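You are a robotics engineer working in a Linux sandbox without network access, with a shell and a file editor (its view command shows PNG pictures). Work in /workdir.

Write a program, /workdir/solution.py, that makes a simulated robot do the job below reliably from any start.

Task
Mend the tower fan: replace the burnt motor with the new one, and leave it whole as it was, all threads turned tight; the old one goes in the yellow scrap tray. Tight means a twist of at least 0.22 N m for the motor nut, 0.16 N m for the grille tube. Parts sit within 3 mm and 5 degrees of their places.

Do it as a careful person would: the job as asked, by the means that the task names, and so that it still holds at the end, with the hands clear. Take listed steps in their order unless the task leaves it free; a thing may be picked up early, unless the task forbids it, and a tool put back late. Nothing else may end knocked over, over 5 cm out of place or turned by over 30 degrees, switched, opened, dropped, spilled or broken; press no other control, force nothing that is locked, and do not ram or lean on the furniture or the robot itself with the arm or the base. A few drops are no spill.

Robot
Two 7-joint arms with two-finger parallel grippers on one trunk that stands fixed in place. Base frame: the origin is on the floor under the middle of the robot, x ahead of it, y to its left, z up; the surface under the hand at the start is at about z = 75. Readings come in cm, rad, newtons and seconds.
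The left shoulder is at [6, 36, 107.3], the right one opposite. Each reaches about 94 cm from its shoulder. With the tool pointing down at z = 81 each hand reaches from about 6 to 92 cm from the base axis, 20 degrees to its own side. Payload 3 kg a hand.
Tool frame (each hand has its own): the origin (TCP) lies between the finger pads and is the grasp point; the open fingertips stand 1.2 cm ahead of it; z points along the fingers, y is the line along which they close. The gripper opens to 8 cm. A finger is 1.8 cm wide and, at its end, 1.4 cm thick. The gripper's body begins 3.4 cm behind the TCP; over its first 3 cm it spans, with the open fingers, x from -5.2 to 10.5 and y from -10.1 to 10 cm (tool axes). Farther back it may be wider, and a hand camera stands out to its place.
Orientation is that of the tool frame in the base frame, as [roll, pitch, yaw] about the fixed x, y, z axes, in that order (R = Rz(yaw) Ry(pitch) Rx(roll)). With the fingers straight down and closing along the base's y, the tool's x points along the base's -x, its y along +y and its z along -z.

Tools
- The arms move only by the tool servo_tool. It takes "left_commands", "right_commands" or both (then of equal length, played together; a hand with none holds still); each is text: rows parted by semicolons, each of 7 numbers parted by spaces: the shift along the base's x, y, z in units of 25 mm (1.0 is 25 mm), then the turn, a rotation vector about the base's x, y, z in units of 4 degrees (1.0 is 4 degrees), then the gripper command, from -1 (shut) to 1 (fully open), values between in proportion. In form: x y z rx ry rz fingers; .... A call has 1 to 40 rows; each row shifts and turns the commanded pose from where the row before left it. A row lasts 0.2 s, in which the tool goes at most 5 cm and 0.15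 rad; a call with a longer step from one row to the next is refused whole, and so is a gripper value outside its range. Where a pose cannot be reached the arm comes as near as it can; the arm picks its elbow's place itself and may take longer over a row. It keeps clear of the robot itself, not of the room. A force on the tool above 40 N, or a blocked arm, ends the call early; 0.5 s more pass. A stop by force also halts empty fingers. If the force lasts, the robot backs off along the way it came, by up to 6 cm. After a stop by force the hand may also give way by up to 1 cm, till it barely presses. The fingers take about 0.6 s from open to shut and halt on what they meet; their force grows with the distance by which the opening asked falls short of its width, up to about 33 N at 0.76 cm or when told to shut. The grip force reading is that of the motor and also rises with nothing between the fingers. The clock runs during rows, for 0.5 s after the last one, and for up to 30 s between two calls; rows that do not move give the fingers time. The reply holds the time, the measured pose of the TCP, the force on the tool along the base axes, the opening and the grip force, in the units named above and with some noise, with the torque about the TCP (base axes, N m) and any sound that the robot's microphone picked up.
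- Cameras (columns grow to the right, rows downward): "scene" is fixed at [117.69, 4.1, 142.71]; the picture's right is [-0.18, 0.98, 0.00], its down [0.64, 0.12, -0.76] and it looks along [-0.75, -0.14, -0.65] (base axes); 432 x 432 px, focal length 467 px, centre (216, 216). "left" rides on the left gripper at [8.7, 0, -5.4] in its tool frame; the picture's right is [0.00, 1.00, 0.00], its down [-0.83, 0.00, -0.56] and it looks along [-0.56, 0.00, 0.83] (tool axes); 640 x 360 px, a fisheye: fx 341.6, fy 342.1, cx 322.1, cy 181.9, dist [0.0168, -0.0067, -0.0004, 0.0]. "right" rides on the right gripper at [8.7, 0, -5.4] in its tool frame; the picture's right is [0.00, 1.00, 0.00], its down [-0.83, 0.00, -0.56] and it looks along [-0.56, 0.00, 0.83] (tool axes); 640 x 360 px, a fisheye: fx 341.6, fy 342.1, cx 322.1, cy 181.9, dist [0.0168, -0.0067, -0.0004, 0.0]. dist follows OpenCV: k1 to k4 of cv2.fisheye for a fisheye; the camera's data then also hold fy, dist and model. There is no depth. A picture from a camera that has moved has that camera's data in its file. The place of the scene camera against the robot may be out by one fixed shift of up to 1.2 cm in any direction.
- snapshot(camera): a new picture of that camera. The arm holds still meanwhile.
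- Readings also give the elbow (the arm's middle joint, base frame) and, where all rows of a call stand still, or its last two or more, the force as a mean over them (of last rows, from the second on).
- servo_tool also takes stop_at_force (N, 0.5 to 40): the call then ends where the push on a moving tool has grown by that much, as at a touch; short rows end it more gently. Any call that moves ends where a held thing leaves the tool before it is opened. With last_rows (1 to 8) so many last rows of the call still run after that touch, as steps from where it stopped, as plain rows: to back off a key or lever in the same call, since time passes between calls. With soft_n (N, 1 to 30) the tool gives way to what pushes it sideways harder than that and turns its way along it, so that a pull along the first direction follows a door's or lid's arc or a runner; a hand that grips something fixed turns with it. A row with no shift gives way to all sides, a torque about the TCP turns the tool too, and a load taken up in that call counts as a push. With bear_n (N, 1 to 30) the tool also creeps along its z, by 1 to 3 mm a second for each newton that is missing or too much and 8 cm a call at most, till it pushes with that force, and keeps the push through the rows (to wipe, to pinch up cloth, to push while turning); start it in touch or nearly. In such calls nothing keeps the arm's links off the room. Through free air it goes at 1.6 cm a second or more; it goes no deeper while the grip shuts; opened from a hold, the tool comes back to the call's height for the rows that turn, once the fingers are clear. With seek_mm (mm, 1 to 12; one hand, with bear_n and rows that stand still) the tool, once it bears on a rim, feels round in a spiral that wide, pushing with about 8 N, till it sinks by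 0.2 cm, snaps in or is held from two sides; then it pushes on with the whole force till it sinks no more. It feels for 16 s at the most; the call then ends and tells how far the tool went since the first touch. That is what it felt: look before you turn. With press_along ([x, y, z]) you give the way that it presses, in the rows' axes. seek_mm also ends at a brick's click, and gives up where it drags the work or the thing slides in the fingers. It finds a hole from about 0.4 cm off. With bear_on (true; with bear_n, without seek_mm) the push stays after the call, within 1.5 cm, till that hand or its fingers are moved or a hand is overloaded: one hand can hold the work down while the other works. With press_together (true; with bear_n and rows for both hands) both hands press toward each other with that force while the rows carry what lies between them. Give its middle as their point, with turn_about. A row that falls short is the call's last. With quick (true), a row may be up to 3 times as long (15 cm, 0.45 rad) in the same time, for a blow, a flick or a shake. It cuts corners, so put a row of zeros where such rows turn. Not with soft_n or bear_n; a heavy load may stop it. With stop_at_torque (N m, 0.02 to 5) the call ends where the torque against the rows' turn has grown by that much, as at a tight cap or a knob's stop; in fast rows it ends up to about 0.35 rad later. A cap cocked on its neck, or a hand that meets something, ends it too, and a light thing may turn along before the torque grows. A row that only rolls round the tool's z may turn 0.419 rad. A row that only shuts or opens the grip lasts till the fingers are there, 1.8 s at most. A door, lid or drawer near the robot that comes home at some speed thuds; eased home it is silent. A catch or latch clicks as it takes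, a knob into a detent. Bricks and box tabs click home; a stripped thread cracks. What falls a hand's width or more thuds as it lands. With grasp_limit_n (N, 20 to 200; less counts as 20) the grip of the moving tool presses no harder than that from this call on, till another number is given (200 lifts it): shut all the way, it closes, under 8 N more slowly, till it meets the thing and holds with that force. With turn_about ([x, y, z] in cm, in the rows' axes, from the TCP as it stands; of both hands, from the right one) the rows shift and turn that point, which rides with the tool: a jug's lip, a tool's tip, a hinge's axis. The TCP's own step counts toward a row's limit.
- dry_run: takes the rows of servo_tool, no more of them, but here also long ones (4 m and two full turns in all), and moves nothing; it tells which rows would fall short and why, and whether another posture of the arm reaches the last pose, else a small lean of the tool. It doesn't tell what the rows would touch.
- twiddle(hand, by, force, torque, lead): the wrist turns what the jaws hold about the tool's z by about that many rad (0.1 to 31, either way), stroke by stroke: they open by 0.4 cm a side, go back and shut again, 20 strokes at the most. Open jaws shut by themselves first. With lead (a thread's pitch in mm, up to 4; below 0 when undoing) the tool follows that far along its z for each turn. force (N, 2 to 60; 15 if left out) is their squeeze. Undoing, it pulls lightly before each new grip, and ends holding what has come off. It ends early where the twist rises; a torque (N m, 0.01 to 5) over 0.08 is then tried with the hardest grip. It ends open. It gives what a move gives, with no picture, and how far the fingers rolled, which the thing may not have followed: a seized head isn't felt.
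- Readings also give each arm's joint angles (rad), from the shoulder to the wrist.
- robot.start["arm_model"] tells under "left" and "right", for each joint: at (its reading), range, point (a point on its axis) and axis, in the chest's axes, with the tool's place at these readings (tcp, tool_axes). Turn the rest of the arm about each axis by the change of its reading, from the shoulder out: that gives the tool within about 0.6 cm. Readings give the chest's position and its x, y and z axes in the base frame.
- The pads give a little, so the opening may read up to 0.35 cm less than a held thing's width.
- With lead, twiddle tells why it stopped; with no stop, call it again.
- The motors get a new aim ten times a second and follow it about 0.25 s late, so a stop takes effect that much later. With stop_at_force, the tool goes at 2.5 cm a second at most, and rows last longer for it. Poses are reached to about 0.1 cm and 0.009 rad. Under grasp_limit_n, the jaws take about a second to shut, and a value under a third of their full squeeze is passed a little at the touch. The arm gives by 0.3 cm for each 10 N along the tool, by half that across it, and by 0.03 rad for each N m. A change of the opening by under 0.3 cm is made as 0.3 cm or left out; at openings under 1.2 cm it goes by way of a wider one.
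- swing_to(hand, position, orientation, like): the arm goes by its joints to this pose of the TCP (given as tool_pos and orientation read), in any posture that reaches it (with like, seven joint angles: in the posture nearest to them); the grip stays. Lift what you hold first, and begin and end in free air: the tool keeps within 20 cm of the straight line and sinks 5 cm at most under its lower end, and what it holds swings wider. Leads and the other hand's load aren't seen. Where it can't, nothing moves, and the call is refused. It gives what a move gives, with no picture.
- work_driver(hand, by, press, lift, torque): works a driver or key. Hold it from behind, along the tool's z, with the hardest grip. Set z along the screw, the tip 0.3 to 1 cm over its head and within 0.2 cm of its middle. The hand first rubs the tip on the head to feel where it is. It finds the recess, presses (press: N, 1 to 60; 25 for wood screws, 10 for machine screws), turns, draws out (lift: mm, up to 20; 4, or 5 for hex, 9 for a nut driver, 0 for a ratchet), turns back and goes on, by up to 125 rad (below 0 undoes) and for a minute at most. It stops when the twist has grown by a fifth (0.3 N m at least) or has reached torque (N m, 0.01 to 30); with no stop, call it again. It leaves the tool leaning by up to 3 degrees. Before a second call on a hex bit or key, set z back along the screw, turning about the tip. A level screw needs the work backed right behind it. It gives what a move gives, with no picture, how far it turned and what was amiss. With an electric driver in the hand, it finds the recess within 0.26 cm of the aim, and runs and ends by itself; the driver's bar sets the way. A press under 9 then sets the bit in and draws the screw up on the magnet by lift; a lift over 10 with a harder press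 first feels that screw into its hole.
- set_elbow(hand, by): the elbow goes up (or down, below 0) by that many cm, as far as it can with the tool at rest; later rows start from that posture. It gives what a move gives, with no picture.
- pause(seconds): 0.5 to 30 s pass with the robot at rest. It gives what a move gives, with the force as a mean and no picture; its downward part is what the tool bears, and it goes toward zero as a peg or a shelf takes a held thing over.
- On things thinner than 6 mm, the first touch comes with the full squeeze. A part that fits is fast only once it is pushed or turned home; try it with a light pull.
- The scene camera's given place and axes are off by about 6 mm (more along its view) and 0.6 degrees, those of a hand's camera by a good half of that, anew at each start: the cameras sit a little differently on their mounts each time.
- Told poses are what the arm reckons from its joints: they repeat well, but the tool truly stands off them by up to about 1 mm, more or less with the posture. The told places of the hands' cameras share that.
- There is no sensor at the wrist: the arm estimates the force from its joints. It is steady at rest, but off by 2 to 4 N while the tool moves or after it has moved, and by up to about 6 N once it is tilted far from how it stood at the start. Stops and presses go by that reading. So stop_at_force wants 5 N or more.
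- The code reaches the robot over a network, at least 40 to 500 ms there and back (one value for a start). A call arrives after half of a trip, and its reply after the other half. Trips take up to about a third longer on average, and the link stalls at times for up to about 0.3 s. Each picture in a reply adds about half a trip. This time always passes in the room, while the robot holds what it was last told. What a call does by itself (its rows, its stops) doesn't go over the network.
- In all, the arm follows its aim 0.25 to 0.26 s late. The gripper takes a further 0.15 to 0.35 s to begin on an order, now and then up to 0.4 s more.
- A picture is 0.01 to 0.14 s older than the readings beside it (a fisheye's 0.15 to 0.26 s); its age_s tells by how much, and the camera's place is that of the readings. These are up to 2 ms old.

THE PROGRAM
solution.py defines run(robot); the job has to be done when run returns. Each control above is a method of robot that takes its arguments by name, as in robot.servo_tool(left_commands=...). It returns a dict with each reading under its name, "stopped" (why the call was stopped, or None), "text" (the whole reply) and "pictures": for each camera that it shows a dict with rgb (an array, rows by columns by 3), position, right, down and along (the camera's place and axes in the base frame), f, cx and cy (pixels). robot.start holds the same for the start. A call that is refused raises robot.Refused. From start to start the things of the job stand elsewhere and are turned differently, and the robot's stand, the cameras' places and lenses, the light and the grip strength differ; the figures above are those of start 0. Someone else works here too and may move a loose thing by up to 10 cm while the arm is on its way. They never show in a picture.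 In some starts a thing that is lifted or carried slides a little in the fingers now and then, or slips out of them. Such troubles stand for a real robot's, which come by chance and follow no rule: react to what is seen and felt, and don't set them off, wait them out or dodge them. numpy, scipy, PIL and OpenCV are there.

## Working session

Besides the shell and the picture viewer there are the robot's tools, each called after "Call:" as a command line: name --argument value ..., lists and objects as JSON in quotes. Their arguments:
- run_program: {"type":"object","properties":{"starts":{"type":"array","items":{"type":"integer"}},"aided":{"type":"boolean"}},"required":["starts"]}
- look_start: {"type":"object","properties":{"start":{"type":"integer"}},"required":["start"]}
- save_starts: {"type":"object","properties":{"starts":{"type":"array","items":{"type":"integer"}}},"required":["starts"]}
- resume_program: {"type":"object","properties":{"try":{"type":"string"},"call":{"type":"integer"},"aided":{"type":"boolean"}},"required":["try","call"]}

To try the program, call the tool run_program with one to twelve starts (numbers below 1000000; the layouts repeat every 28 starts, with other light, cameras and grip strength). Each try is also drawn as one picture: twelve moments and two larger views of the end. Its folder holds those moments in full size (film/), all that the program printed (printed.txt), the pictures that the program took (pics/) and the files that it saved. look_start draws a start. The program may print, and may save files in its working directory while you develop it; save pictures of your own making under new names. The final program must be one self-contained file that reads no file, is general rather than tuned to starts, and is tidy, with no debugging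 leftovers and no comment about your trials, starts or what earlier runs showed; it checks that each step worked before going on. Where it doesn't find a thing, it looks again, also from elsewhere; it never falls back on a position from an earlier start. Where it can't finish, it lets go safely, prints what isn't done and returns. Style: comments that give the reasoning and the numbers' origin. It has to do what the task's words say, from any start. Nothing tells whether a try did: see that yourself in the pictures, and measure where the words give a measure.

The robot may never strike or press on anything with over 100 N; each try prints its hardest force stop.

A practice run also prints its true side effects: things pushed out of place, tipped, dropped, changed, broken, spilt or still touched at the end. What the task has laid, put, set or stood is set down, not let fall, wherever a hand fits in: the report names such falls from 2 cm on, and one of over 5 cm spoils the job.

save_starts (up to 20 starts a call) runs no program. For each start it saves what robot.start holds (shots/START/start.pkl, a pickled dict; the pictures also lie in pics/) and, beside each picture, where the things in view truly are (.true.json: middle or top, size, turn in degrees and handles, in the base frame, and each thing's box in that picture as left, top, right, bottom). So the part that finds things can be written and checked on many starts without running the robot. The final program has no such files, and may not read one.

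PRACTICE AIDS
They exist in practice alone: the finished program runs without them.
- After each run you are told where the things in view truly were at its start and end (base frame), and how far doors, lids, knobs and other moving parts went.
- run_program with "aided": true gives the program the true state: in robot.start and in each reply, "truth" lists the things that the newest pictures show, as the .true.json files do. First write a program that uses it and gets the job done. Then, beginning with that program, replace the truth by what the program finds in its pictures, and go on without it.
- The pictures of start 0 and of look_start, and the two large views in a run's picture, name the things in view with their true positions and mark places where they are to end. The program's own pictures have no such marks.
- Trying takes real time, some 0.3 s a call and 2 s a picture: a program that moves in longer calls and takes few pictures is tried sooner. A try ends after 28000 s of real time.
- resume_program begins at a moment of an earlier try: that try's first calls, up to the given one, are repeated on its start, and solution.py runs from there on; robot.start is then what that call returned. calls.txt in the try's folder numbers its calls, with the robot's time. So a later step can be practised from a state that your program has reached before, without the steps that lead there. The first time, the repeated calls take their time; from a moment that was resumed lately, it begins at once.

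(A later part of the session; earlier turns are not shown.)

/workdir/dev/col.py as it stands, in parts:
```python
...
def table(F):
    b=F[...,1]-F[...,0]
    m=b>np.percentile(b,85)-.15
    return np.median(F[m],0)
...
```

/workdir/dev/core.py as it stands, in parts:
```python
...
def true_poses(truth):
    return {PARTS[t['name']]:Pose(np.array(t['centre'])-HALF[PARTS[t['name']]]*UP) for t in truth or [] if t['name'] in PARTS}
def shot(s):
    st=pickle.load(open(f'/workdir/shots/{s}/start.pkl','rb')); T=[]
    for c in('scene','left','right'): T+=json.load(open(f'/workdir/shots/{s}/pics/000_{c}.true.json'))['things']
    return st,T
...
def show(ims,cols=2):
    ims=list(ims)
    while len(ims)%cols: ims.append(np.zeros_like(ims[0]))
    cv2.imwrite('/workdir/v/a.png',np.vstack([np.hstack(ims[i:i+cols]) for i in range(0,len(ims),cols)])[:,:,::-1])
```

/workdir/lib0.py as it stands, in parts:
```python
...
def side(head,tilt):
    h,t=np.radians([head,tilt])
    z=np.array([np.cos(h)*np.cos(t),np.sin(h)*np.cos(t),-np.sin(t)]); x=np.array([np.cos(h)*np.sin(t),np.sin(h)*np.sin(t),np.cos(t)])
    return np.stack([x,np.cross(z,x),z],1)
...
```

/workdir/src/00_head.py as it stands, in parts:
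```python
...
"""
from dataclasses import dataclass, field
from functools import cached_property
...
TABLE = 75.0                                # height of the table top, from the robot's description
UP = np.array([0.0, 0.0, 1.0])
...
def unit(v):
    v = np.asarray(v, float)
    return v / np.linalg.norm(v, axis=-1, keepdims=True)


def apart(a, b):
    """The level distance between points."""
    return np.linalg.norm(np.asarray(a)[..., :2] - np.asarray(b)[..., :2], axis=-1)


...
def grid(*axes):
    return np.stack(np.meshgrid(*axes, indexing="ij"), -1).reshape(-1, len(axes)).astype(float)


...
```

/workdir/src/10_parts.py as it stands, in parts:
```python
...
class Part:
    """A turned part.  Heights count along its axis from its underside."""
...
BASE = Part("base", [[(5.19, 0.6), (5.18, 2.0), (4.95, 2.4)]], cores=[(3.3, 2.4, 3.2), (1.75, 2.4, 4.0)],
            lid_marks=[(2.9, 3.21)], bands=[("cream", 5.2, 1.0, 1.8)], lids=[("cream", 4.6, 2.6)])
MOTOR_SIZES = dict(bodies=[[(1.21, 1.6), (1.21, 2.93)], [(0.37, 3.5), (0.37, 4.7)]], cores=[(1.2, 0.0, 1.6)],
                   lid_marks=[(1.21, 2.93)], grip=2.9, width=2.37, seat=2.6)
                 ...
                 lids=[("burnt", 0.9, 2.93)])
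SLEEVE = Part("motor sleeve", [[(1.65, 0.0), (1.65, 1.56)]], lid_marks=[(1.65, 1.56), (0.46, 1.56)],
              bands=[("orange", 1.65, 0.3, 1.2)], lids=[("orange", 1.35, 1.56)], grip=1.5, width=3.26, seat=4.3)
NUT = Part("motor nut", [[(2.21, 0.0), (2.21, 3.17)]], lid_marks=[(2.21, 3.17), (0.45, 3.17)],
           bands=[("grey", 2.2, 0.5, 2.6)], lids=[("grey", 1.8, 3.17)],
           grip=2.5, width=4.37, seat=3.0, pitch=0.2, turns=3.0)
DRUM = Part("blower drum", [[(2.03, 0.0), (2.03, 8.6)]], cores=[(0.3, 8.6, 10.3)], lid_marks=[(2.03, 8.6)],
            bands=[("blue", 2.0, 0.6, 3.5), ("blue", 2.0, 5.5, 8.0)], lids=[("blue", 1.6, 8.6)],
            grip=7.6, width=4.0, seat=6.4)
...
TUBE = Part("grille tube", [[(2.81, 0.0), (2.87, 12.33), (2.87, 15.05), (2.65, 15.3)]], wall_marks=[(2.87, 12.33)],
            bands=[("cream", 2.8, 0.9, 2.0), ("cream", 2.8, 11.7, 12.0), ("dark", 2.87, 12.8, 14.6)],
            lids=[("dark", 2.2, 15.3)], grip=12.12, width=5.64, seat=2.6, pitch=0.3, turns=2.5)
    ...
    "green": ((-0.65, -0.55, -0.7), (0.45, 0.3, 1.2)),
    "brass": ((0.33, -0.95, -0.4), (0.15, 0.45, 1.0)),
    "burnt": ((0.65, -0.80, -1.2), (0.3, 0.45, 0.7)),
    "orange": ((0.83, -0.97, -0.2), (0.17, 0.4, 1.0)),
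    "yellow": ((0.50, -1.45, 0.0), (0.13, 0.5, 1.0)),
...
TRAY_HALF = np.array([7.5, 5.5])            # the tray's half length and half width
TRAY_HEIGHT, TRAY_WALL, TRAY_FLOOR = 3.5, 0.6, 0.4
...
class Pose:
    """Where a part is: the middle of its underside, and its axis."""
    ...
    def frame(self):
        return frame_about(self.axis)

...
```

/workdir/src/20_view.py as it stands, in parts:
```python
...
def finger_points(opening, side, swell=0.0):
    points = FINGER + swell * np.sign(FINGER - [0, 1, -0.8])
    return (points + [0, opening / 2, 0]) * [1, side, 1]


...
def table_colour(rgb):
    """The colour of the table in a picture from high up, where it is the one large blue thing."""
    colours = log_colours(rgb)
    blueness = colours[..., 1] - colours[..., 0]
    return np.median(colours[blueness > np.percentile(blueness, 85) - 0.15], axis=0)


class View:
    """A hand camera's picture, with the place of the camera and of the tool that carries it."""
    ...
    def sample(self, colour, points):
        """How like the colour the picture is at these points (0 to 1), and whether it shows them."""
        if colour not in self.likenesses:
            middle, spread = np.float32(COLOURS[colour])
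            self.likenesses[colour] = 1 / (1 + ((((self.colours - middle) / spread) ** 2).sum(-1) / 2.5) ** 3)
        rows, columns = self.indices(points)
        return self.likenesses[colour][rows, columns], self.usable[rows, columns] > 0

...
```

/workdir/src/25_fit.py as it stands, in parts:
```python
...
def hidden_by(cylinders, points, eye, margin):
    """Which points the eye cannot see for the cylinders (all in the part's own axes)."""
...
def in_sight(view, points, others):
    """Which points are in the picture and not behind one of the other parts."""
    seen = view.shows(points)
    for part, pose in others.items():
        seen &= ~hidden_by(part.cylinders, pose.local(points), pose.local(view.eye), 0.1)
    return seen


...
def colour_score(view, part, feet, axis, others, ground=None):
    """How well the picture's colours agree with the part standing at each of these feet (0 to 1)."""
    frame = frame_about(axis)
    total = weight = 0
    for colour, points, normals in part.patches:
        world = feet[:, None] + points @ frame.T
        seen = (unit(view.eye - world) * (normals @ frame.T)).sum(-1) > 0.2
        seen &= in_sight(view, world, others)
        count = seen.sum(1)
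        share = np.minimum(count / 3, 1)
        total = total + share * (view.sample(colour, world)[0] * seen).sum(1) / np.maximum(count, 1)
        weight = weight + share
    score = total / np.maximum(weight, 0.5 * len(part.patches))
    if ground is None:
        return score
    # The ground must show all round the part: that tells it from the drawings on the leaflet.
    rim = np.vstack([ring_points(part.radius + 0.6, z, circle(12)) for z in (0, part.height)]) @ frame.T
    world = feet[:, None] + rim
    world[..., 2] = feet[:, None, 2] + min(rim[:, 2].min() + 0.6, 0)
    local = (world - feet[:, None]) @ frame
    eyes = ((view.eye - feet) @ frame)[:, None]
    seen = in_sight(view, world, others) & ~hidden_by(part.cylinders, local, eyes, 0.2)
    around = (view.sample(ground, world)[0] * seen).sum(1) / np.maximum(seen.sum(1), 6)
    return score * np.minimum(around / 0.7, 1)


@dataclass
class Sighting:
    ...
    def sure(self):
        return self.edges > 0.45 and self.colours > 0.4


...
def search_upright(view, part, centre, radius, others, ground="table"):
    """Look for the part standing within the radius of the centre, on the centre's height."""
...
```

View /workdir/runs/021_start1/film.png

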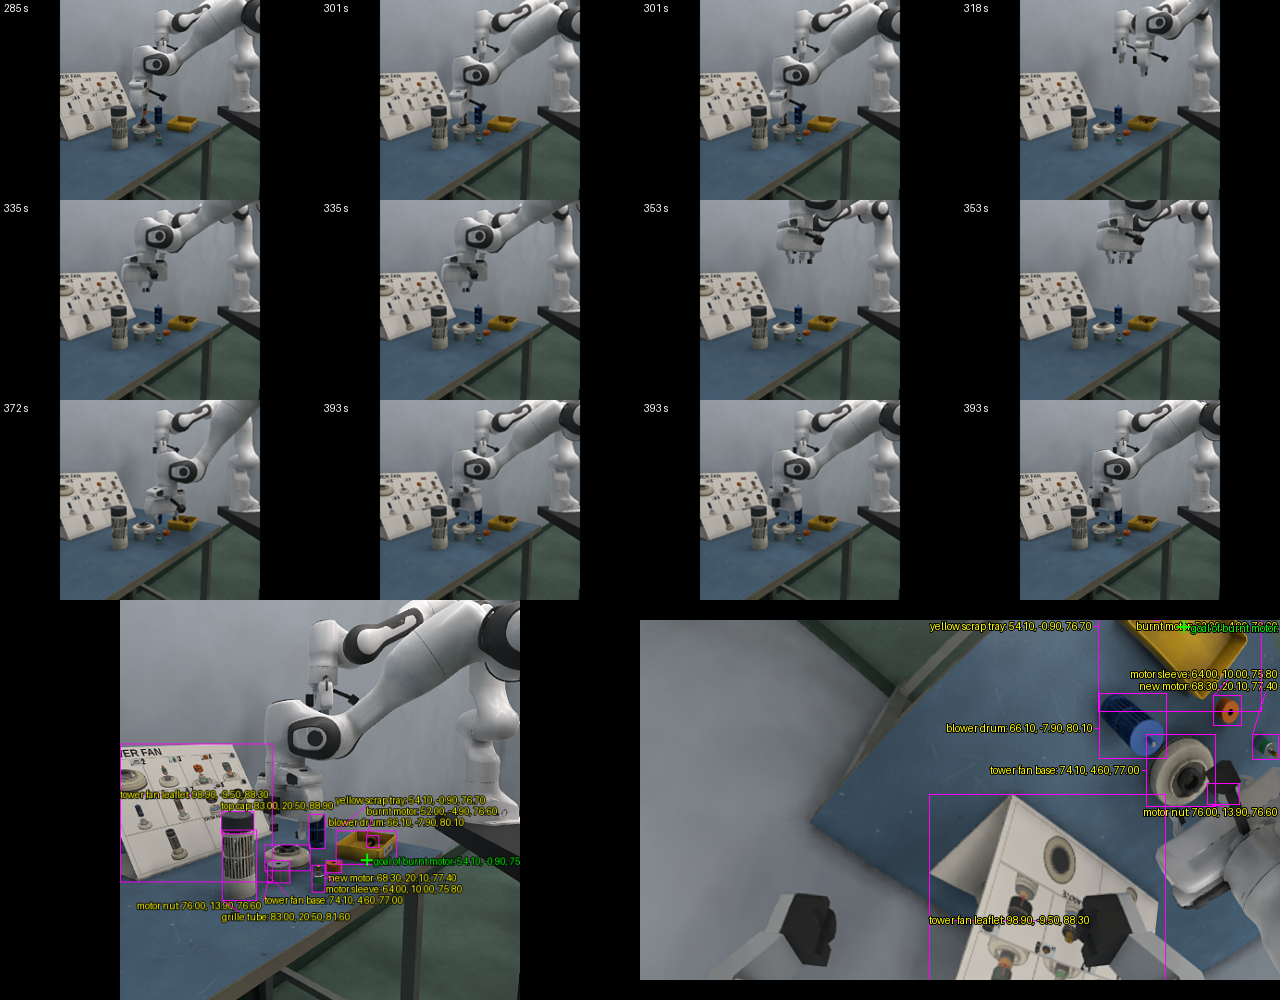

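```bash
cd /workdir; python3 - <<'E'
s=open('src/10_parts.py').read()
a=s.index('MOTOR_SIZES'); b=s.index('SLEEVE =')
s=s[:a]+'''SHAFT = [(0.37, 3.5), (0.37, 4.7)]
# The new motor's can mirrors the table and shows no outline below its green band.
NEW_MOTOR = Part("new motor", [[(1.21, 1.6), (1.21, 2.93)], SHAFT], cores=[(1.2, 0.0, 1.6)], lid_marks=[(1.21, 2.93)],
                 bands=[("green", 1.2, 1.85, 2.3), ("brass", 0.37, 3.9, 4.4)], lids=[("steel", 0.9, 2.93)],
                 grip=2.9, width=2.37, seat=2.6)
OLD_MOTOR = Part("burnt motor", [[(1.21, 0.0), (1.21, 2.93)], SHAFT], wall_marks=[(1.21, 1.6), (1.21, 2.55)],
                 bands=[("burnt", 1.2, 0.3, 1.2), ("red", 1.2, 1.85, 2.3)], lids=[("burnt", 0.9, 2.93)],
                 grip=2.9, width=2.37, seat=2.6)
'''+s[b:]
s=s.replace('''    "burnt": ((0.65, -0.80, -1.2), (0.3, 0.45, 0.7)),
''','''    "burnt": ((0.65, -0.62, -1.7), (0.25, 0.3, 0.5)),
    "red": ((1.10, -0.35, -1.0), (0.3, 0.25, 0.9)),
''').replace('"brass": ((0.33, -0.95, -0.4), (0.15, 0.45, 1.0))','"brass": ((0.38, -1.10, -0.6), (0.17, 0.55, 1.0))')
open('src/10_parts.py','w').write(s)
s=open('src/25_fit.py').read()
s=s.replace('''    total = weight = 0
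    for colour, points, normals in part.patches:
        world = feet[:, None] + points @ frame.T
        seen = (unit(view.eye - world) * (normals @ frame.T)).sum(-1) > 0.2
        seen &= in_sight(view, world, others)
''','''    eyes = ((view.eye - feet) @ frame)[:, None]
    total = weight = 0
    for colour, points, normals in part.patches:
        world = feet[:, None] + points @ frame.T
        seen = ((unit(eyes - points) * normals).sum(-1) > 0.2) & in_sight(view, world, others)
        seen &= ~hidden_by(part.cylinders, points + 0.25 * normals, eyes, 0)
''').replace('''    eyes = ((view.eye - feet) @ frame)[:, None]
    seen = in_sight(view, world, others) & ~hidden''','''    seen = in_sight(view, world, others) & ~hidden''')
s=s.replace("return self.edges > 0.45 and self.colours > 0.4","return self.edges > 0.5 and self.colours > 0.4 and self.score > 0.33")
open('src/25_fit.py','w').write(s)
E
cat > src/30_arm.py <<'E'
# ---------------------------------------------------------------- the arms

DOWN = np.diag([-1.0, 1.0, -1.0])           # the tool's axes with the fingers straight down
# From the arm model: the wrist joint lies this far back from the TCP and this far off the tool's
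# axis.  It gets 71.9 cm from the shoulder at the most, and is kept just short of that.
WRIST_BACK, WRIST_OFF, STRETCH = 20.7, 8.8, 71.2
# The last joint turns 164 degrees either way from a middle that lies 45 degrees to one side.
ROLL_MIDDLE, ROLL_SPAN = {"left": -45, "right": 45}, 140
ROW_SHIFT, ROW_TURN = 2.5, 4.0              # the units of servo_tool's rows


class Mishap(Exception):
    """A step went otherwise than planned; it is begun again from a new look."""


@dataclass
class Tool:
    """A pose of the tool.  Its closing direction stays level; a lean over 0 raises the camera's side."""
    pos: np.ndarray
    yaw: float
    lean: float = 0.0

    @cached_property
    def rot(self):
        yaw, lean = Rotation.from_rotvec([[0, 0, self.yaw], [0, self.lean, 0]], degrees=True).as_matrix()
        return yaw @ DOWN @ lean

    def at_height(self, z):
        return Tool(np.append(self.pos[:2], z), self.yaw, self.lean)

    def raised(self, dz):
        return self.at_height(self.pos[2] + dz)

    def toward(self, other, share):
        return Tool(*(a + share * (b - a) for a, b in
                      [(self.pos, other.pos), (self.yaw, other.yaw), (self.lean, other.lean)]))


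def tool_for(hold, foot, yaw):
    """The tool pose at which a part, held at this pose in the tool frame, stands upright on this foot."""
    lean = np.degrees(np.arctan2(hold.axis[0], -hold.axis[2]))
    return Tool(foot - Tool(foot, yaw, lean).rot @ hold.foot, yaw, lean)


class Arm:
    """One arm with its gripper and its camera."""

    def __init__(self, robot, side):
        self.robot, self.side, self.reply = robot, side, robot.start
        self.shoulder = robot.start["chest position"] + np.array(robot.start["arm_model"][side]["point"][0])
        self.asked_opening = self.opening
        self.white = table_colour(robot.start["pictures"][side]["rgb"])
        self.mount_error, self.calibrated = np.zeros(6), False

    def reading(self, name):
        return np.array(self.reply[f"{self.side}_{name}"], float)

    @property
    def pos(self):
        return self.reading("tool_pos")

    @property
    def rot(self):
        return Rotation.from_euler("xyz", self.reading("orientation")).as_matrix()

    @property
    def opening(self):
        return float(self.reading("grip_width"))

    @property
    def tool(self):
        rot = self.rot
        return self.unwound(Tool(self.pos, *np.degrees(np.arctan2([-rot[0, 1], rot[2, 0]], [rot[1, 1], -rot[2, 2]]))))

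    def outward(self, pos):
        return unit((pos - self.shoulder) * [1, 1, 0])

    def heading(self, pos):
        way = self.outward(pos)
        return np.degrees(np.arctan2(way[1], way[0]))

    def middle_yaw(self, pos):
        return self.heading(pos) + ROLL_MIDDLE[self.side]

    def unwound(self, tool):
        """The same pose, with its yaw counted the way the wrist gets there."""
        middle = self.middle_yaw(tool.pos)
        return Tool(tool.pos, middle + (tool.yaw - middle + 180) % 360 - 180, tool.lean)

    def wrist(self, tool):
        along, outward = tool.rot[:, 2], self.outward(tool.pos)
        return tool.pos - WRIST_BACK * along - WRIST_OFF * unit(outward - (outward @ along) * along)

    def spare_reach(self, tool):
        return STRETCH - np.linalg.norm(self.wrist(tool) - self.shoulder)

    def drawn_in(self, tool):
        """The pose, brought nearer to the shoulder if it is out of reach."""
        while self.spare_reach(tool) < 0:
            tool = Tool(tool.pos - 0.5 * self.outward(tool.pos), tool.yaw, tool.lean)
        return tool

    def view(self, reply):
        return View(reply["pictures"][self.side], self.opening, self.white, self.mount_error)

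    def play(self, steps, rests, **options):
        """Run rows of a shift and a rotation vector each; tells whether something stopped them."""
        rows = [np.append(step[:3] / ROW_SHIFT, step[3:] / ROW_TURN) for step in steps] + [np.zeros(6)] * rests
        texts = [" ".join(f"{v:.5f}" for v in [*row, self.asked_opening / 4 - 1]) for row in rows]
        for first in range(0, len(texts), 40):
            self.reply = self.robot.servo_tool(**{f"{self.side}_commands": ";".join(texts[first:first + 40])}, **options)
            if self.reply["stopped"]:
                if "left the tool" in self.reply["stopped"]:
                    raise Mishap("it slipped out of the fingers")
                return True
        return False

    def go(self, *stops, step=3.5):
        """Through free air from pose to pose, easing in and out of each."""
        here, rot, steps = self.tool, self.rot, []
        for stop in map(self.unwound, stops):
            swing = np.hypot(stop.yaw - here.yaw, stop.lean - here.lean)
            count = int(max(np.linalg.norm(stop.pos - here.pos) / step, swing / 7.5) * 1.3) + 1
            pace = np.minimum(1, 0.4 * np.minimum(np.arange(count) + 1, count - np.arange(count)))
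            pos = here.pos
            for share in np.cumsum(pace) / pace.sum():
                tool = here.toward(stop, share)
                steps.append(np.append(tool.pos - pos, Rotation.from_matrix(tool.rot @ rot.T).as_rotvec(degrees=True)))
                pos, rot = tool.pos, tool.rot
            here = stop
        if self.play(steps, 2):
            raise Mishap("the arm was stopped: " + self.reply["stopped"])

    def shift(self, by, step=0.5, **options):
        count = int(np.linalg.norm(by) / step) + 1
        return self.play([np.append(by, [0, 0, 0]) / count] * count, 1, **options)

    def lower_to(self, z, step=0.5, force=8):
        """Go straight down; tells whether the tool met something."""
        return self.shift((z - self.pos[2]) * UP, step, stop_at_force=force)

    def spin(self, angle, step, rests=0, **options):
        count = int(abs(angle) / step) + 1
        return self.play([np.append([0, 0, 0], angle * UP) / count] * count, rests, **options)

    def set_opening(self, opening):
        self.asked_opening = min(opening, 8.0)
        self.play([], 1)


E
cat > src/40_room.py <<'E'
# ---------------------------------------------------------------- the room

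def hand_body():
    """Balls (centre in the tool frame, radius) that fill the hand behind its fingers.

    The spans are those of the robot's description; the camera and the box across from it are narrow.
    """
    points = np.vstack([grid(np.linspace(-2.6, 2.6, 5), np.linspace(-10.1, 10.1, 17), [-3.4, -6, -9]),
                        grid([-5.2, -3.9], np.linspace(-3, 3, 5), [-3.4, -6.5, -10]),
                        grid(np.linspace(3.9, 10.5, 6), np.linspace(-2, 2, 4), [-3.4, -8])])
    return np.vstack([np.column_stack([points, np.zeros(len(points))]), grid([0], [0], [-12, -16, -20], [5.5])])


HAND_BODY = hand_body()
MAP_CORNER, MAP_SIZE = np.array([10, -80]), (120, 161)      # 1 cm cells over all that the arms reach


def arm_balls(arm, tool, opening):
    """Centres and radii of the balls that fill the fingers, the hand and the wrist."""
    fingers = np.vstack([finger_points(opening, side) for side in (-1, 1)])
    centres = tool.pos + np.vstack([fingers, HAND_BODY[:, :3]]) @ tool.rot.T
    forearm = arm.wrist(tool) + np.outer([0, 8, 16], unit(0.4 * UP - arm.outward(tool.pos)))
    return np.vstack([centres, forearm]), np.concatenate([np.zeros(len(fingers)), HAND_BODY[:, 3], [7, 6, 6]])


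def box_distance(beyond):
    """Signed distance to a box, from how far a point lies beyond its faces on each axis."""
    return np.linalg.norm(np.maximum(beyond, 0), axis=-1) + np.minimum(beyond.max(-1), 0)


def part_distance(part, pose, points):
    local = pose.local(points)
    out, z = np.hypot(local[:, 0], local[:, 1]), local[:, 2]
    # Pins count as 1 cm in radius, lest they pass between the points that stand for the hand.
    return np.min([box_distance(np.column_stack([out - max(radius, 1.0), np.maximum(low - z, z - high)]))
                   for radius, low, high in part.cylinders], axis=0)


@dataclass
class Tray:
    centre: np.ndarray                              # on the table
    axes: np.ndarray                                # columns: long way, short way, up

    def place(self, local):
        return self.centre + local @ self.axes.T

    def beyond_rim(self, points):
        return box_distance(np.abs((points - self.centre) @ self.axes)[..., :2] - TRAY_HALF)

    def wall_distance(self, points):
        """Distance to its walls, which count as thicker than they are for the same reason as pins."""
        aside = np.abs(self.beyond_rim(points) + TRAY_WALL / 2) - TRAY_WALL
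        return box_distance(np.column_stack([aside, points[:, 2] - TABLE - TRAY_HEIGHT]))

    def is_gone(self, view, others):
        """Whether the picture shows a good part of the place of its rim, and the rim is not there."""
        rim = grid(np.linspace(-1, 1, 9), np.linspace(-1, 1, 7))
        rim = rim[np.abs(rim).max(1) == 1] * (TRAY_HALF - 0.7)
        rim = self.place(np.column_stack([rim, np.full(len(rim), TRAY_HEIGHT - 0.3)]))
        seen = in_sight(view, rim, others)
        return seen.sum() > 10 and view.sample("yellow", rim)[0][seen].mean() < 0.75


def search_tray(view):
    """The tray, if the picture shows enough of it: its footprint is yellow at its foot and at its rim."""
    step = 0.5
    cells = grid(*(c + np.arange(0, n, step) for c, n in zip(MAP_CORNER, MAP_SIZE)), [TABLE])
    yellow = np.ones(len(cells), bool)
    for height in (0.3, TRAY_HEIGHT):
        likeness, shown = view.sample("yellow", cells + height * UP)
        yellow &= shown & (likeness > 0.4)
    mask = yellow.reshape(int(MAP_SIZE[0] / step), -1).astype(np.uint8)
    mask = cv2.morphologyEx(cv2.morphologyEx(mask, cv2.MORPH_OPEN, np.ones((2, 2))), cv2.MORPH_DILATE, np.ones((9, 9)))
    labels = cv2.connectedComponents(mask)[1].ravel()
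    yellow &= labels > 0
    if yellow.sum() * step ** 2 < 60:               # about a third of its footprint
        return None
    yellow &= labels == np.bincount(labels[yellow]).argmax()
    centre, size, angle = cv2.minAreaRect(cells[yellow, :2].astype(np.float32))
    if np.abs(np.sort(size)[::-1] - 2 * TRAY_HALF).max() > 1.5:
        return None
    angle += 90 * (size[0] < size[1])
    return Tray(np.append(centre, TABLE), Rotation.from_euler("z", angle, degrees=True).as_matrix())


class Room:
    """What is known of the table and of the things on it."""

    def __init__(self):
        self.loose = {}                             # the poses of the parts that stand by themselves
        self.stack = [OLD_MOTOR, SLEEVE, NUT, DRUM, TUBE]       # the parts on the base, from the bottom up
        self.tray = None
        self.cells = grid(*(c + np.arange(n) for c, n in zip(MAP_CORNER, MAP_SIZE)), [TABLE])
        self.table = np.zeros(len(self.cells), bool)            # where the table top has been seen
        self.air = self.table.copy()                            # where it or the floor has: no wall, no leaflet
        self.margins = {}

    def pose(self, part):
        return Pose(self.loose[BASE].foot + part.seat * UP) if part in self.stack else self.loose[part]

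    def things(self, *without):
        parts = list(self.loose) + (self.stack if BASE in self.loose and BASE not in without else [])
        return {part: self.pose(part) for part in parts if part not in without}

    def shape(self, part):
        """The base counts with all that is on it."""
        if part is not BASE:
            return part
        extra = [(radius, p.seat + low, p.seat + high) for p in self.stack for radius, low, high in p.cylinders]
        return replace(BASE, cores=BASE.cores + extra)

    def take_in(self, view):
        """Extend the map by a picture; the place under a known thing is table too."""
        near = apart(self.cells, view.eye) < 2.0 * (view.eye[2] - TABLE)
        for colour, layer in (("table", self.table), ("floor", self.air)):
            likeness, shown = view.sample(colour, self.cells)
            layer |= near & shown & (likeness > 0.7)
        for part, pose in self.loose.items():
            self.table |= apart(self.cells, pose.foot) < part.radius + 2
        if self.tray:
            self.table |= self.tray.beyond_rim(self.cells) < 2
        self.air |= self.table
        self.margins = {}

    def margin(self, layer, points):
        """How far the points lie inside the "table" or the "air" part of the map; below 0 outside."""
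        if layer not in self.margins:
            mask = cv2.medianBlur(getattr(self, layer).reshape(MAP_SIZE).astype(np.uint8), 5)
            mask = cv2.morphologyEx(mask, cv2.MORPH_CLOSE, np.ones((5, 5)))
            inside, outside = (cv2.distanceTransform(m, cv2.DIST_L2, 5) for m in (mask, 1 - mask))
            self.margins[layer] = inside - outside
        index = np.clip(np.round(points[..., :2] - MAP_CORNER).astype(int), 0, np.subtract(MAP_SIZE, 1))
        return self.margins[layer][index[..., 0], index[..., 1]]

    def gaps(self, centres, radii, *without):
        """The least distance of these balls from each thing."""
        distances = [part_distance(part, pose, centres) for part, pose in self.things(*without).items()]
        distances += [self.tray.wall_distance(centres)] if self.tray else []
        return np.array([(d - radii).min() for d in distances] + [np.inf])

    def crowding(self, arm, tool, opening, *without):
        """How cramped the hand is at this pose: 0 in the open, infinite if it is out of reach or hits."""
        if arm.spare_reach(tool) < 0:
            return np.inf
        centres, radii = arm_balls(arm, tool, opening)
        heights = centres[:, 2] - radii - TABLE
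        gaps = self.gaps(centres, radii, *without)
        if min(gaps.min(), heights.min()) < 0.1:
            return np.inf
        # The leaflet leans back, so there is more room the higher the hand is.
        unseen = (self.margin("air", centres) + 0.2 * heights)[radii == 0].min()
        return (np.maximum(2.5 - gaps, 0) ** 2).sum() + max(2.5 - unseen, 0) ** 2

    def spots(self, part, start):
        """Places to stand the part, the best first: well on the table, out of the way, near the start."""
        def berth(thing):
            """Room for the hand beside a thing: its body passes over low things, but not over tall ones."""
            return 14.5 if thing.height > 6 else 6

        cells = self.cells[(self.cells[:, :2] % 2 == 0).all(1)]
        cells = cells[self.margin("table", cells) > part.radius + 2]
        shortfalls = [0.7 * (9 - self.margin("table", cells)), 0.7 * (12 - self.margin("air", cells))]
        free = np.ones(len(cells), bool)
        for other, pose in self.loose.items():
            if other is not part:
                gap = part_distance(other, pose, cells + 1.5 * UP) - part.radius
                wanted = max(berth(part) - other.radius, berth(other) - part.radius, 5)
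                shortfalls.append(wanted - gap)
                free &= gap > 2
        gap = self.tray.beyond_rim(cells) - part.radius
        shortfalls.append(max(berth(part) - 3, 5) - gap)
        cost = (np.maximum(shortfalls, 0) ** 2).sum(0) + 0.1 * apart(cells, start)
        order = np.argsort(cost)
        return cells[order[(free & (gap > 2))[order]]]


E
sed -i 's/from dataclasses import dataclass, field/from dataclasses import dataclass, field, replace/' src/00_head.py
cat > dev/t3.py <<'E'
exec(open('/workdir/dev/core.py').read())
ims=[]
for s in range(40):
    st,T=shot(s); P=true_poses(T); ty=[t for t in T if 'tray' in t['name']][0]; tc=np.array(ty.get('centre') or ty['top'])
    room=Room(); o=[]; t0=time.time()
    for h in('left','right'):
        v=View(st['pictures'][h],8,table_colour(st['pictures'][h]['rgb']),np.zeros(6))
        c=np.array([70,5,75.])
        b=search_upright(v,room.shape(BASE),c,45,{})
        oth={p:P[p] for p in (BASE,TUBE)}
        m=search_upright(v,NEW_MOTOR,c,45,oth); t=search_tray(v)
        f=lambda x,p:'%s %.2f %.2f'%((x.pose.foot-P[p].foot)[:2].round(1),x.edges,x.colours) if x else '-'
        o.append('B %-22s M %-22s T %-16s'%(f(b,BASE),f(m,NEW_MOTOR),'%s %.0f'%((t.centre-tc)[:2].round(1),(np.degrees(np.arctan2(t.axes[1,0],t.axes[0,0]))-ty['yaw']+90)%180-90) if t else '-'))
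        if b: room.loose[BASE]=b.pose
        if m: room.loose[NEW_MOTOR]=m.pose
        if t: room.tray=t
        room.take_in(v)
    print(s,*o,'%.1f'%(time.time()-t0))
    if s<28:
        im=np.stack([room.margin('table',room.cells)>0,room.margin('air',room.cells)>0,room.table],-1).reshape(*MAP_SIZE,3).astype(np.uint8)*200
        ims.append(cv2.resize(im[::-1,::-1],None,fx=1.4,fy=1.4,interpolation=cv2.INTER_NEAREST))
show(ims,7)
E
python3 dev/t3.py
```

```text
0 B [-0.1 -0.5] 0.83 0.93  M -                      T -                B [0.5 0.4] 0.83 0.71    M [0.3 0.9] 0.95 0.89    T -                2.4
1 B [0.1 0.3] 0.95 0.85    M [-0.   0.2] 0.97 0.88  T [0.1 0.4] -0     B [-0.3 -0.6] 0.97 0.77  M [-0.3 -0.9] 0.99 0.79  T [ 0.1 -0.2] 1    2.5
2 B [0.2 0.3] 0.91 0.79    M [0.  0.5] 0.94 0.86    T [0.1 0.4] 1      B [0.4 0.5] 0.73 0.98    M [0.1 0.3] 0.97 0.95    T [0.3 0.3] 1      2.7
3 B [-0.1 -0.8] 0.90 0.95  M [-0.3 -0.6] 0.95 0.95  T [-0.3 -0.7] -1   B [-0.3 -0. ] 0.81 0.86  M [-0.4 -0.2] 0.87 0.87  T [-0.3 -0.1] -1   2.5
4 B [ 0.1 -0.2] 0.89 0.98  M [-0.  -0.1] 0.92 0.83  T [-0. -0.] -1     B [0.1 0.3] 0.87 0.99    M [-0.   0.5] 0.89 0.89  T [-0.2 -0.1] -1   2.4
5 B [ 0.5 -0.3] 0.89 0.81  M [ 0.4 -0.1] 0.94 0.90  T [0.4 0.1] 1      B [-0.3 -0.1] 0.83 0.90  M [-0.2 -0.1] 0.92 0.90  T [-0.4  0.2] 1    2.4
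6 B [-0.5 -0.3] 0.80 0.88  M [-0.4 -0.4] 1.00 0.84  T [-0.4 -0.2] 0    B [ 0.5 -0.8] 0.74 0.84  M [ 0.6 -0.4] 1.00 0.60  T [ 0.4 -0.5] 0    2.5
7 B [-0.7  0.1] 0.93 0.85  M -                      T [-0.6  0.2] 1    B [ 0.2 -0.3] 0.93 0.96  M [ 0.1 -0.3] 0.88 0.91  T [ 0.2 -0.4] 1    2.4
8 B [-0.3  0.1] 0.80 0.89  M [-0.2  0.3] 0.96 0.91  T [-0.6  0.6] -0   B [0.7 0.1] 0.73 1.00    M [ 0.4 -0.1] 0.88 0.81  T [ 0.8 -0.2] -0   2.6
9 B [-0.  -0.4] 0.98 0.91  M [ 0.  -0.4] 0.97 0.92  T [-0.  -0.7] -0   B [-0.6  0. ] 0.87 0.96  M [-0.7  0. ] 0.94 0.83  T [-0.7  0.1] 0    2.3
10 B [-0.1 -1. ] 0.92 0.84  M [ 0. -1.] 0.88 0.81    T [ 0.  -1.2] -1   B [0.6 1. ] 0.93 1.00    M [1.1 0.8] 1.00 0.99    T [0.7 0.5] 1      2.5
11 B [-0.1 -0.1] 0.97 0.89  M [-0.2 -0.2] 0.97 0.97  T [ 0.  -0.3] -1   B [-0.2  0.1] 0.77 0.97  M [-0.3  0.1] 0.94 0.91  T [-0.3  0.2] -1   2.7
12 B [0.3 0. ] 0.95 0.84    M [0.2 0.1] 0.96 0.94    T [0.3 0.3] -0     B [ 0.  -0.3] 0.80 0.97  M [-0.1 -0.4] 0.94 0.86  T [-0.  -0.3] -1   2.7
13 B [ 0.3 -0. ] 0.90 0.92  M [0.2 0.1] 0.93 0.86    T [-0.  -0.3] 3    B [-0.2  0.8] 0.86 0.96  M -                      T [0.2 0.4] -1     2.9
14 B [0.1 0.2] 0.97 0.98    M -                      T -                B [ 0.1 -0.1] 0.93 0.87  M [ 0.1 -0.3] 0.95 0.93  T [ 0.1 -0.4] 1    2.6
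15 B [-0.2  0.2] 0.84 0.93  M [-0.   0.2] 0.90 0.88  T -                B [0.1 0.7] 0.85 0.92    M [-0.3  0.9] 0.81 0.76  T -                2.7
16 B [-0.2 -0.1] 0.83 0.96  M [-0.2  0.1] 0.91 0.93  T [-0.3 -0.3] 0    B [-0.2 -0.1] 0.90 0.83  M [-0.4 -0.3] 0.79 0.90  T [-0.2  0.2] 0    2.7
17 B [-0.3 -0.4] 0.85 0.83  M [-0.3 -0.1] 0.98 0.81  T [-0.8 -0.2] 2    B [-0.2 -0.5] 0.79 0.92  M [-0.3 -0.5] 0.87 0.84  T [-0.3 -0.5] 2    2.7
18 B [-0.  -0.1] 0.92 0.91  M [-0.  -0.2] 0.95 0.94  T [ 0.1 -0.2] 1    B [-0.  -0.1] 0.90 0.89  M [-0.  -0.2] 0.92 0.87  T [-0.  -0.2] -0   2.3
19 B [-0.2 -0.4] 0.90 0.87  M [-0.3 -0.2] 1.00 0.83  T [-0.5 -0.3] -1   B [ 0.  -0.4] 0.90 1.00  M [ 0.  -0.4] 0.92 0.93  T [ 0.  -0.3] 1    2.4
20 B [-0.4  0.3] 0.90 0.90  M [-0.5  0.3] 0.91 0.90  T [-0.7  0.6] 1    B [-0.3 -0. ] 0.81 0.92  M [-0.4 -0.1] 0.94 0.91  T [-0.5 -0.1] -1   2.7
21 B [-0.1 -0.1] 0.86 0.91  M [-0.   0.2] 0.93 0.82  T [-0.2  0.1] -2   B [ 0.  -0.1] 0.77 0.98  M [-0.1 -0.3] 0.95 0.93  T [ 0.1 -0.4] 0    2.9
22 B [-0.1 -0.3] 0.73 0.95  M [ 0. -0.] 0.90 0.85    T [-0.2 -0.2] 0    B [ 0.2 -0.3] 0.88 0.82  M [-0.  -0.4] 0.91 0.96  T [-0.1 -0.5] 0    3.0
23 B [-0.2  0.1] 0.85 0.67  M -                      T [-0.5  0.9] -0   B [-0.1  0.5] 0.88 0.84  M [-0.   0.4] 0.97 0.83  T [-0.1  0.3] 0    2.7
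24 B [ 0.4 -0.6] 0.91 0.96  M [ 0.4 -0.5] 0.87 0.87  T [ 0.5 -0.9] 0    B [-0.5 -0. ] 0.71 0.95  M [-0.5 -0.1] 0.91 0.92  T [-0.3 -0.2] -0   2.8
25 B [-0.3 -0.4] 0.96 1.00  M [-0.5 -0.4] 0.87 0.86  T [-0.4 -0.6] -0   B [ 0.2 -0.1] 0.90 0.89  M [ 0.1 -0.1] 0.95 0.89  T -                2.6
26 B [ 0.2 -0.3] 0.92 0.93  M [-12.4 -14.3] 0.66 0.50 T [ 0.1 -0.6] -0   B [-0.1  0.2] 0.90 0.96  M [-0.   0.1] 1.00 0.88  T [-0.2 -0.1] 0    2.9
27 B [ 0.2 -0.4] 0.93 0.87  M [-0.  -0.4] 0.95 0.75  T [ 0.3 -0.6] 1    B [-0.1 -0. ] 0.96 0.69  M -                      T -                2.7
28 B [-0.4 -0.8] 0.78 0.99  M -                      T -                B [0.2 0. ] 0.79 0.97    M [0.2 0. ] 0.97 0.86    T -                2.6
29 B [ 0.  -0.4] 0.90 0.99  M [-0.1 -0.2] 0.95 0.88  T [-0.2 -0.4] -0   B [-0.1 -0.7] 0.93 0.75  M [-0.1 -1. ] 0.89 0.82  T -                2.5
30 B [ 0.8 -0.6] 0.83 0.92  M [ 0.6 -0.5] 0.90 0.89  T [ 0.6 -0.6] -2   B [-0.  -0.2] 0.87 0.91  M [-0.1 -0.2] 0.93 0.96  T [-0.4 -0.1] 1    2.9
31 B [-0.7 -0.2] 0.92 0.95  M [-0.7 -0.1] 0.95 0.89  T [-0.8 -0.1] -0   B [-0.8 -0.5] 0.89 0.88  M [-0.9 -0.4] 0.97 0.85  T -                2.8
32 B [ 0.8 -0.3] 0.77 0.96  M [ 0.7 -0.1] 0.87 0.85  T [ 0.8 -0.3] -1   B [-0.7  0.1] 0.85 0.93  M [-0.7  0.1] 0.87 0.78  T [-0.8 -0.1] 0    2.7
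33 B [-0.6 -0.1] 0.96 0.77  M [-0.8  0.2] 0.90 0.87  T [-1.   0.5] 1    B [ 0.1 -0.8] 0.92 0.90  M [-0.  -0.8] 0.95 0.88  T [-0.2 -1. ] -2   2.9
34 B [-0.9 -0.4] 0.96 0.99  M [-1.  -0.5] 1.00 0.86  T [-1.  -0.3] 0    B [-0.  -0.2] 0.88 0.99  M [-0.1 -0.3] 0.80 0.68  T [-0.  -0.3] 0    2.6
35 B [ 0.3 -0.1] 0.99 0.96  M [ 0.1 -0.1] 0.83 0.86  T [ 0.2 -0. ] 2    B [0.5 0.7] 0.87 1.00    M [0.5 0.4] 0.97 0.84    T [0.4 0.4] -0     2.5
36 B [-0.1 -0. ] 0.87 0.94  M [-0.2  0.2] 0.90 0.83  T [-0.2  0.2] 0    B [ 0.4 -0.2] 0.79 0.97  M [ 0.2 -0.4] 0.85 0.66  T [ 0.5 -0.6] 0    2.7
37 B [-0.1 -0.1] 0.92 0.81  M [-0.1  0.1] 0.85 0.85  T [-0.2  0.2] -1   B [-0.4 -0. ] 0.82 0.98  M [-0.2 -0.1] 0.83 0.94  T [ 0.  -0.3] -0   2.7
38 B [-0.1 -0.3] 0.84 0.85  M [-0.4 -0.1] 0.80 0.75  T [-0.4 -0.1] 1    B [0.4 0.5] 0.84 0.99    M [0.6 0.4] 0.83 0.84    T [0.4 0.4] 1      2.7
39 B [-0.1  0.2] 0.96 0.88  M [-0.2  0.4] 0.91 0.95  T [-0.   0.2] 0    B [0.1 0.7] 0.91 0.99    M [-0.1  0.5] 0.95 0.98  T [0.2 0.4] 0      2.4
```

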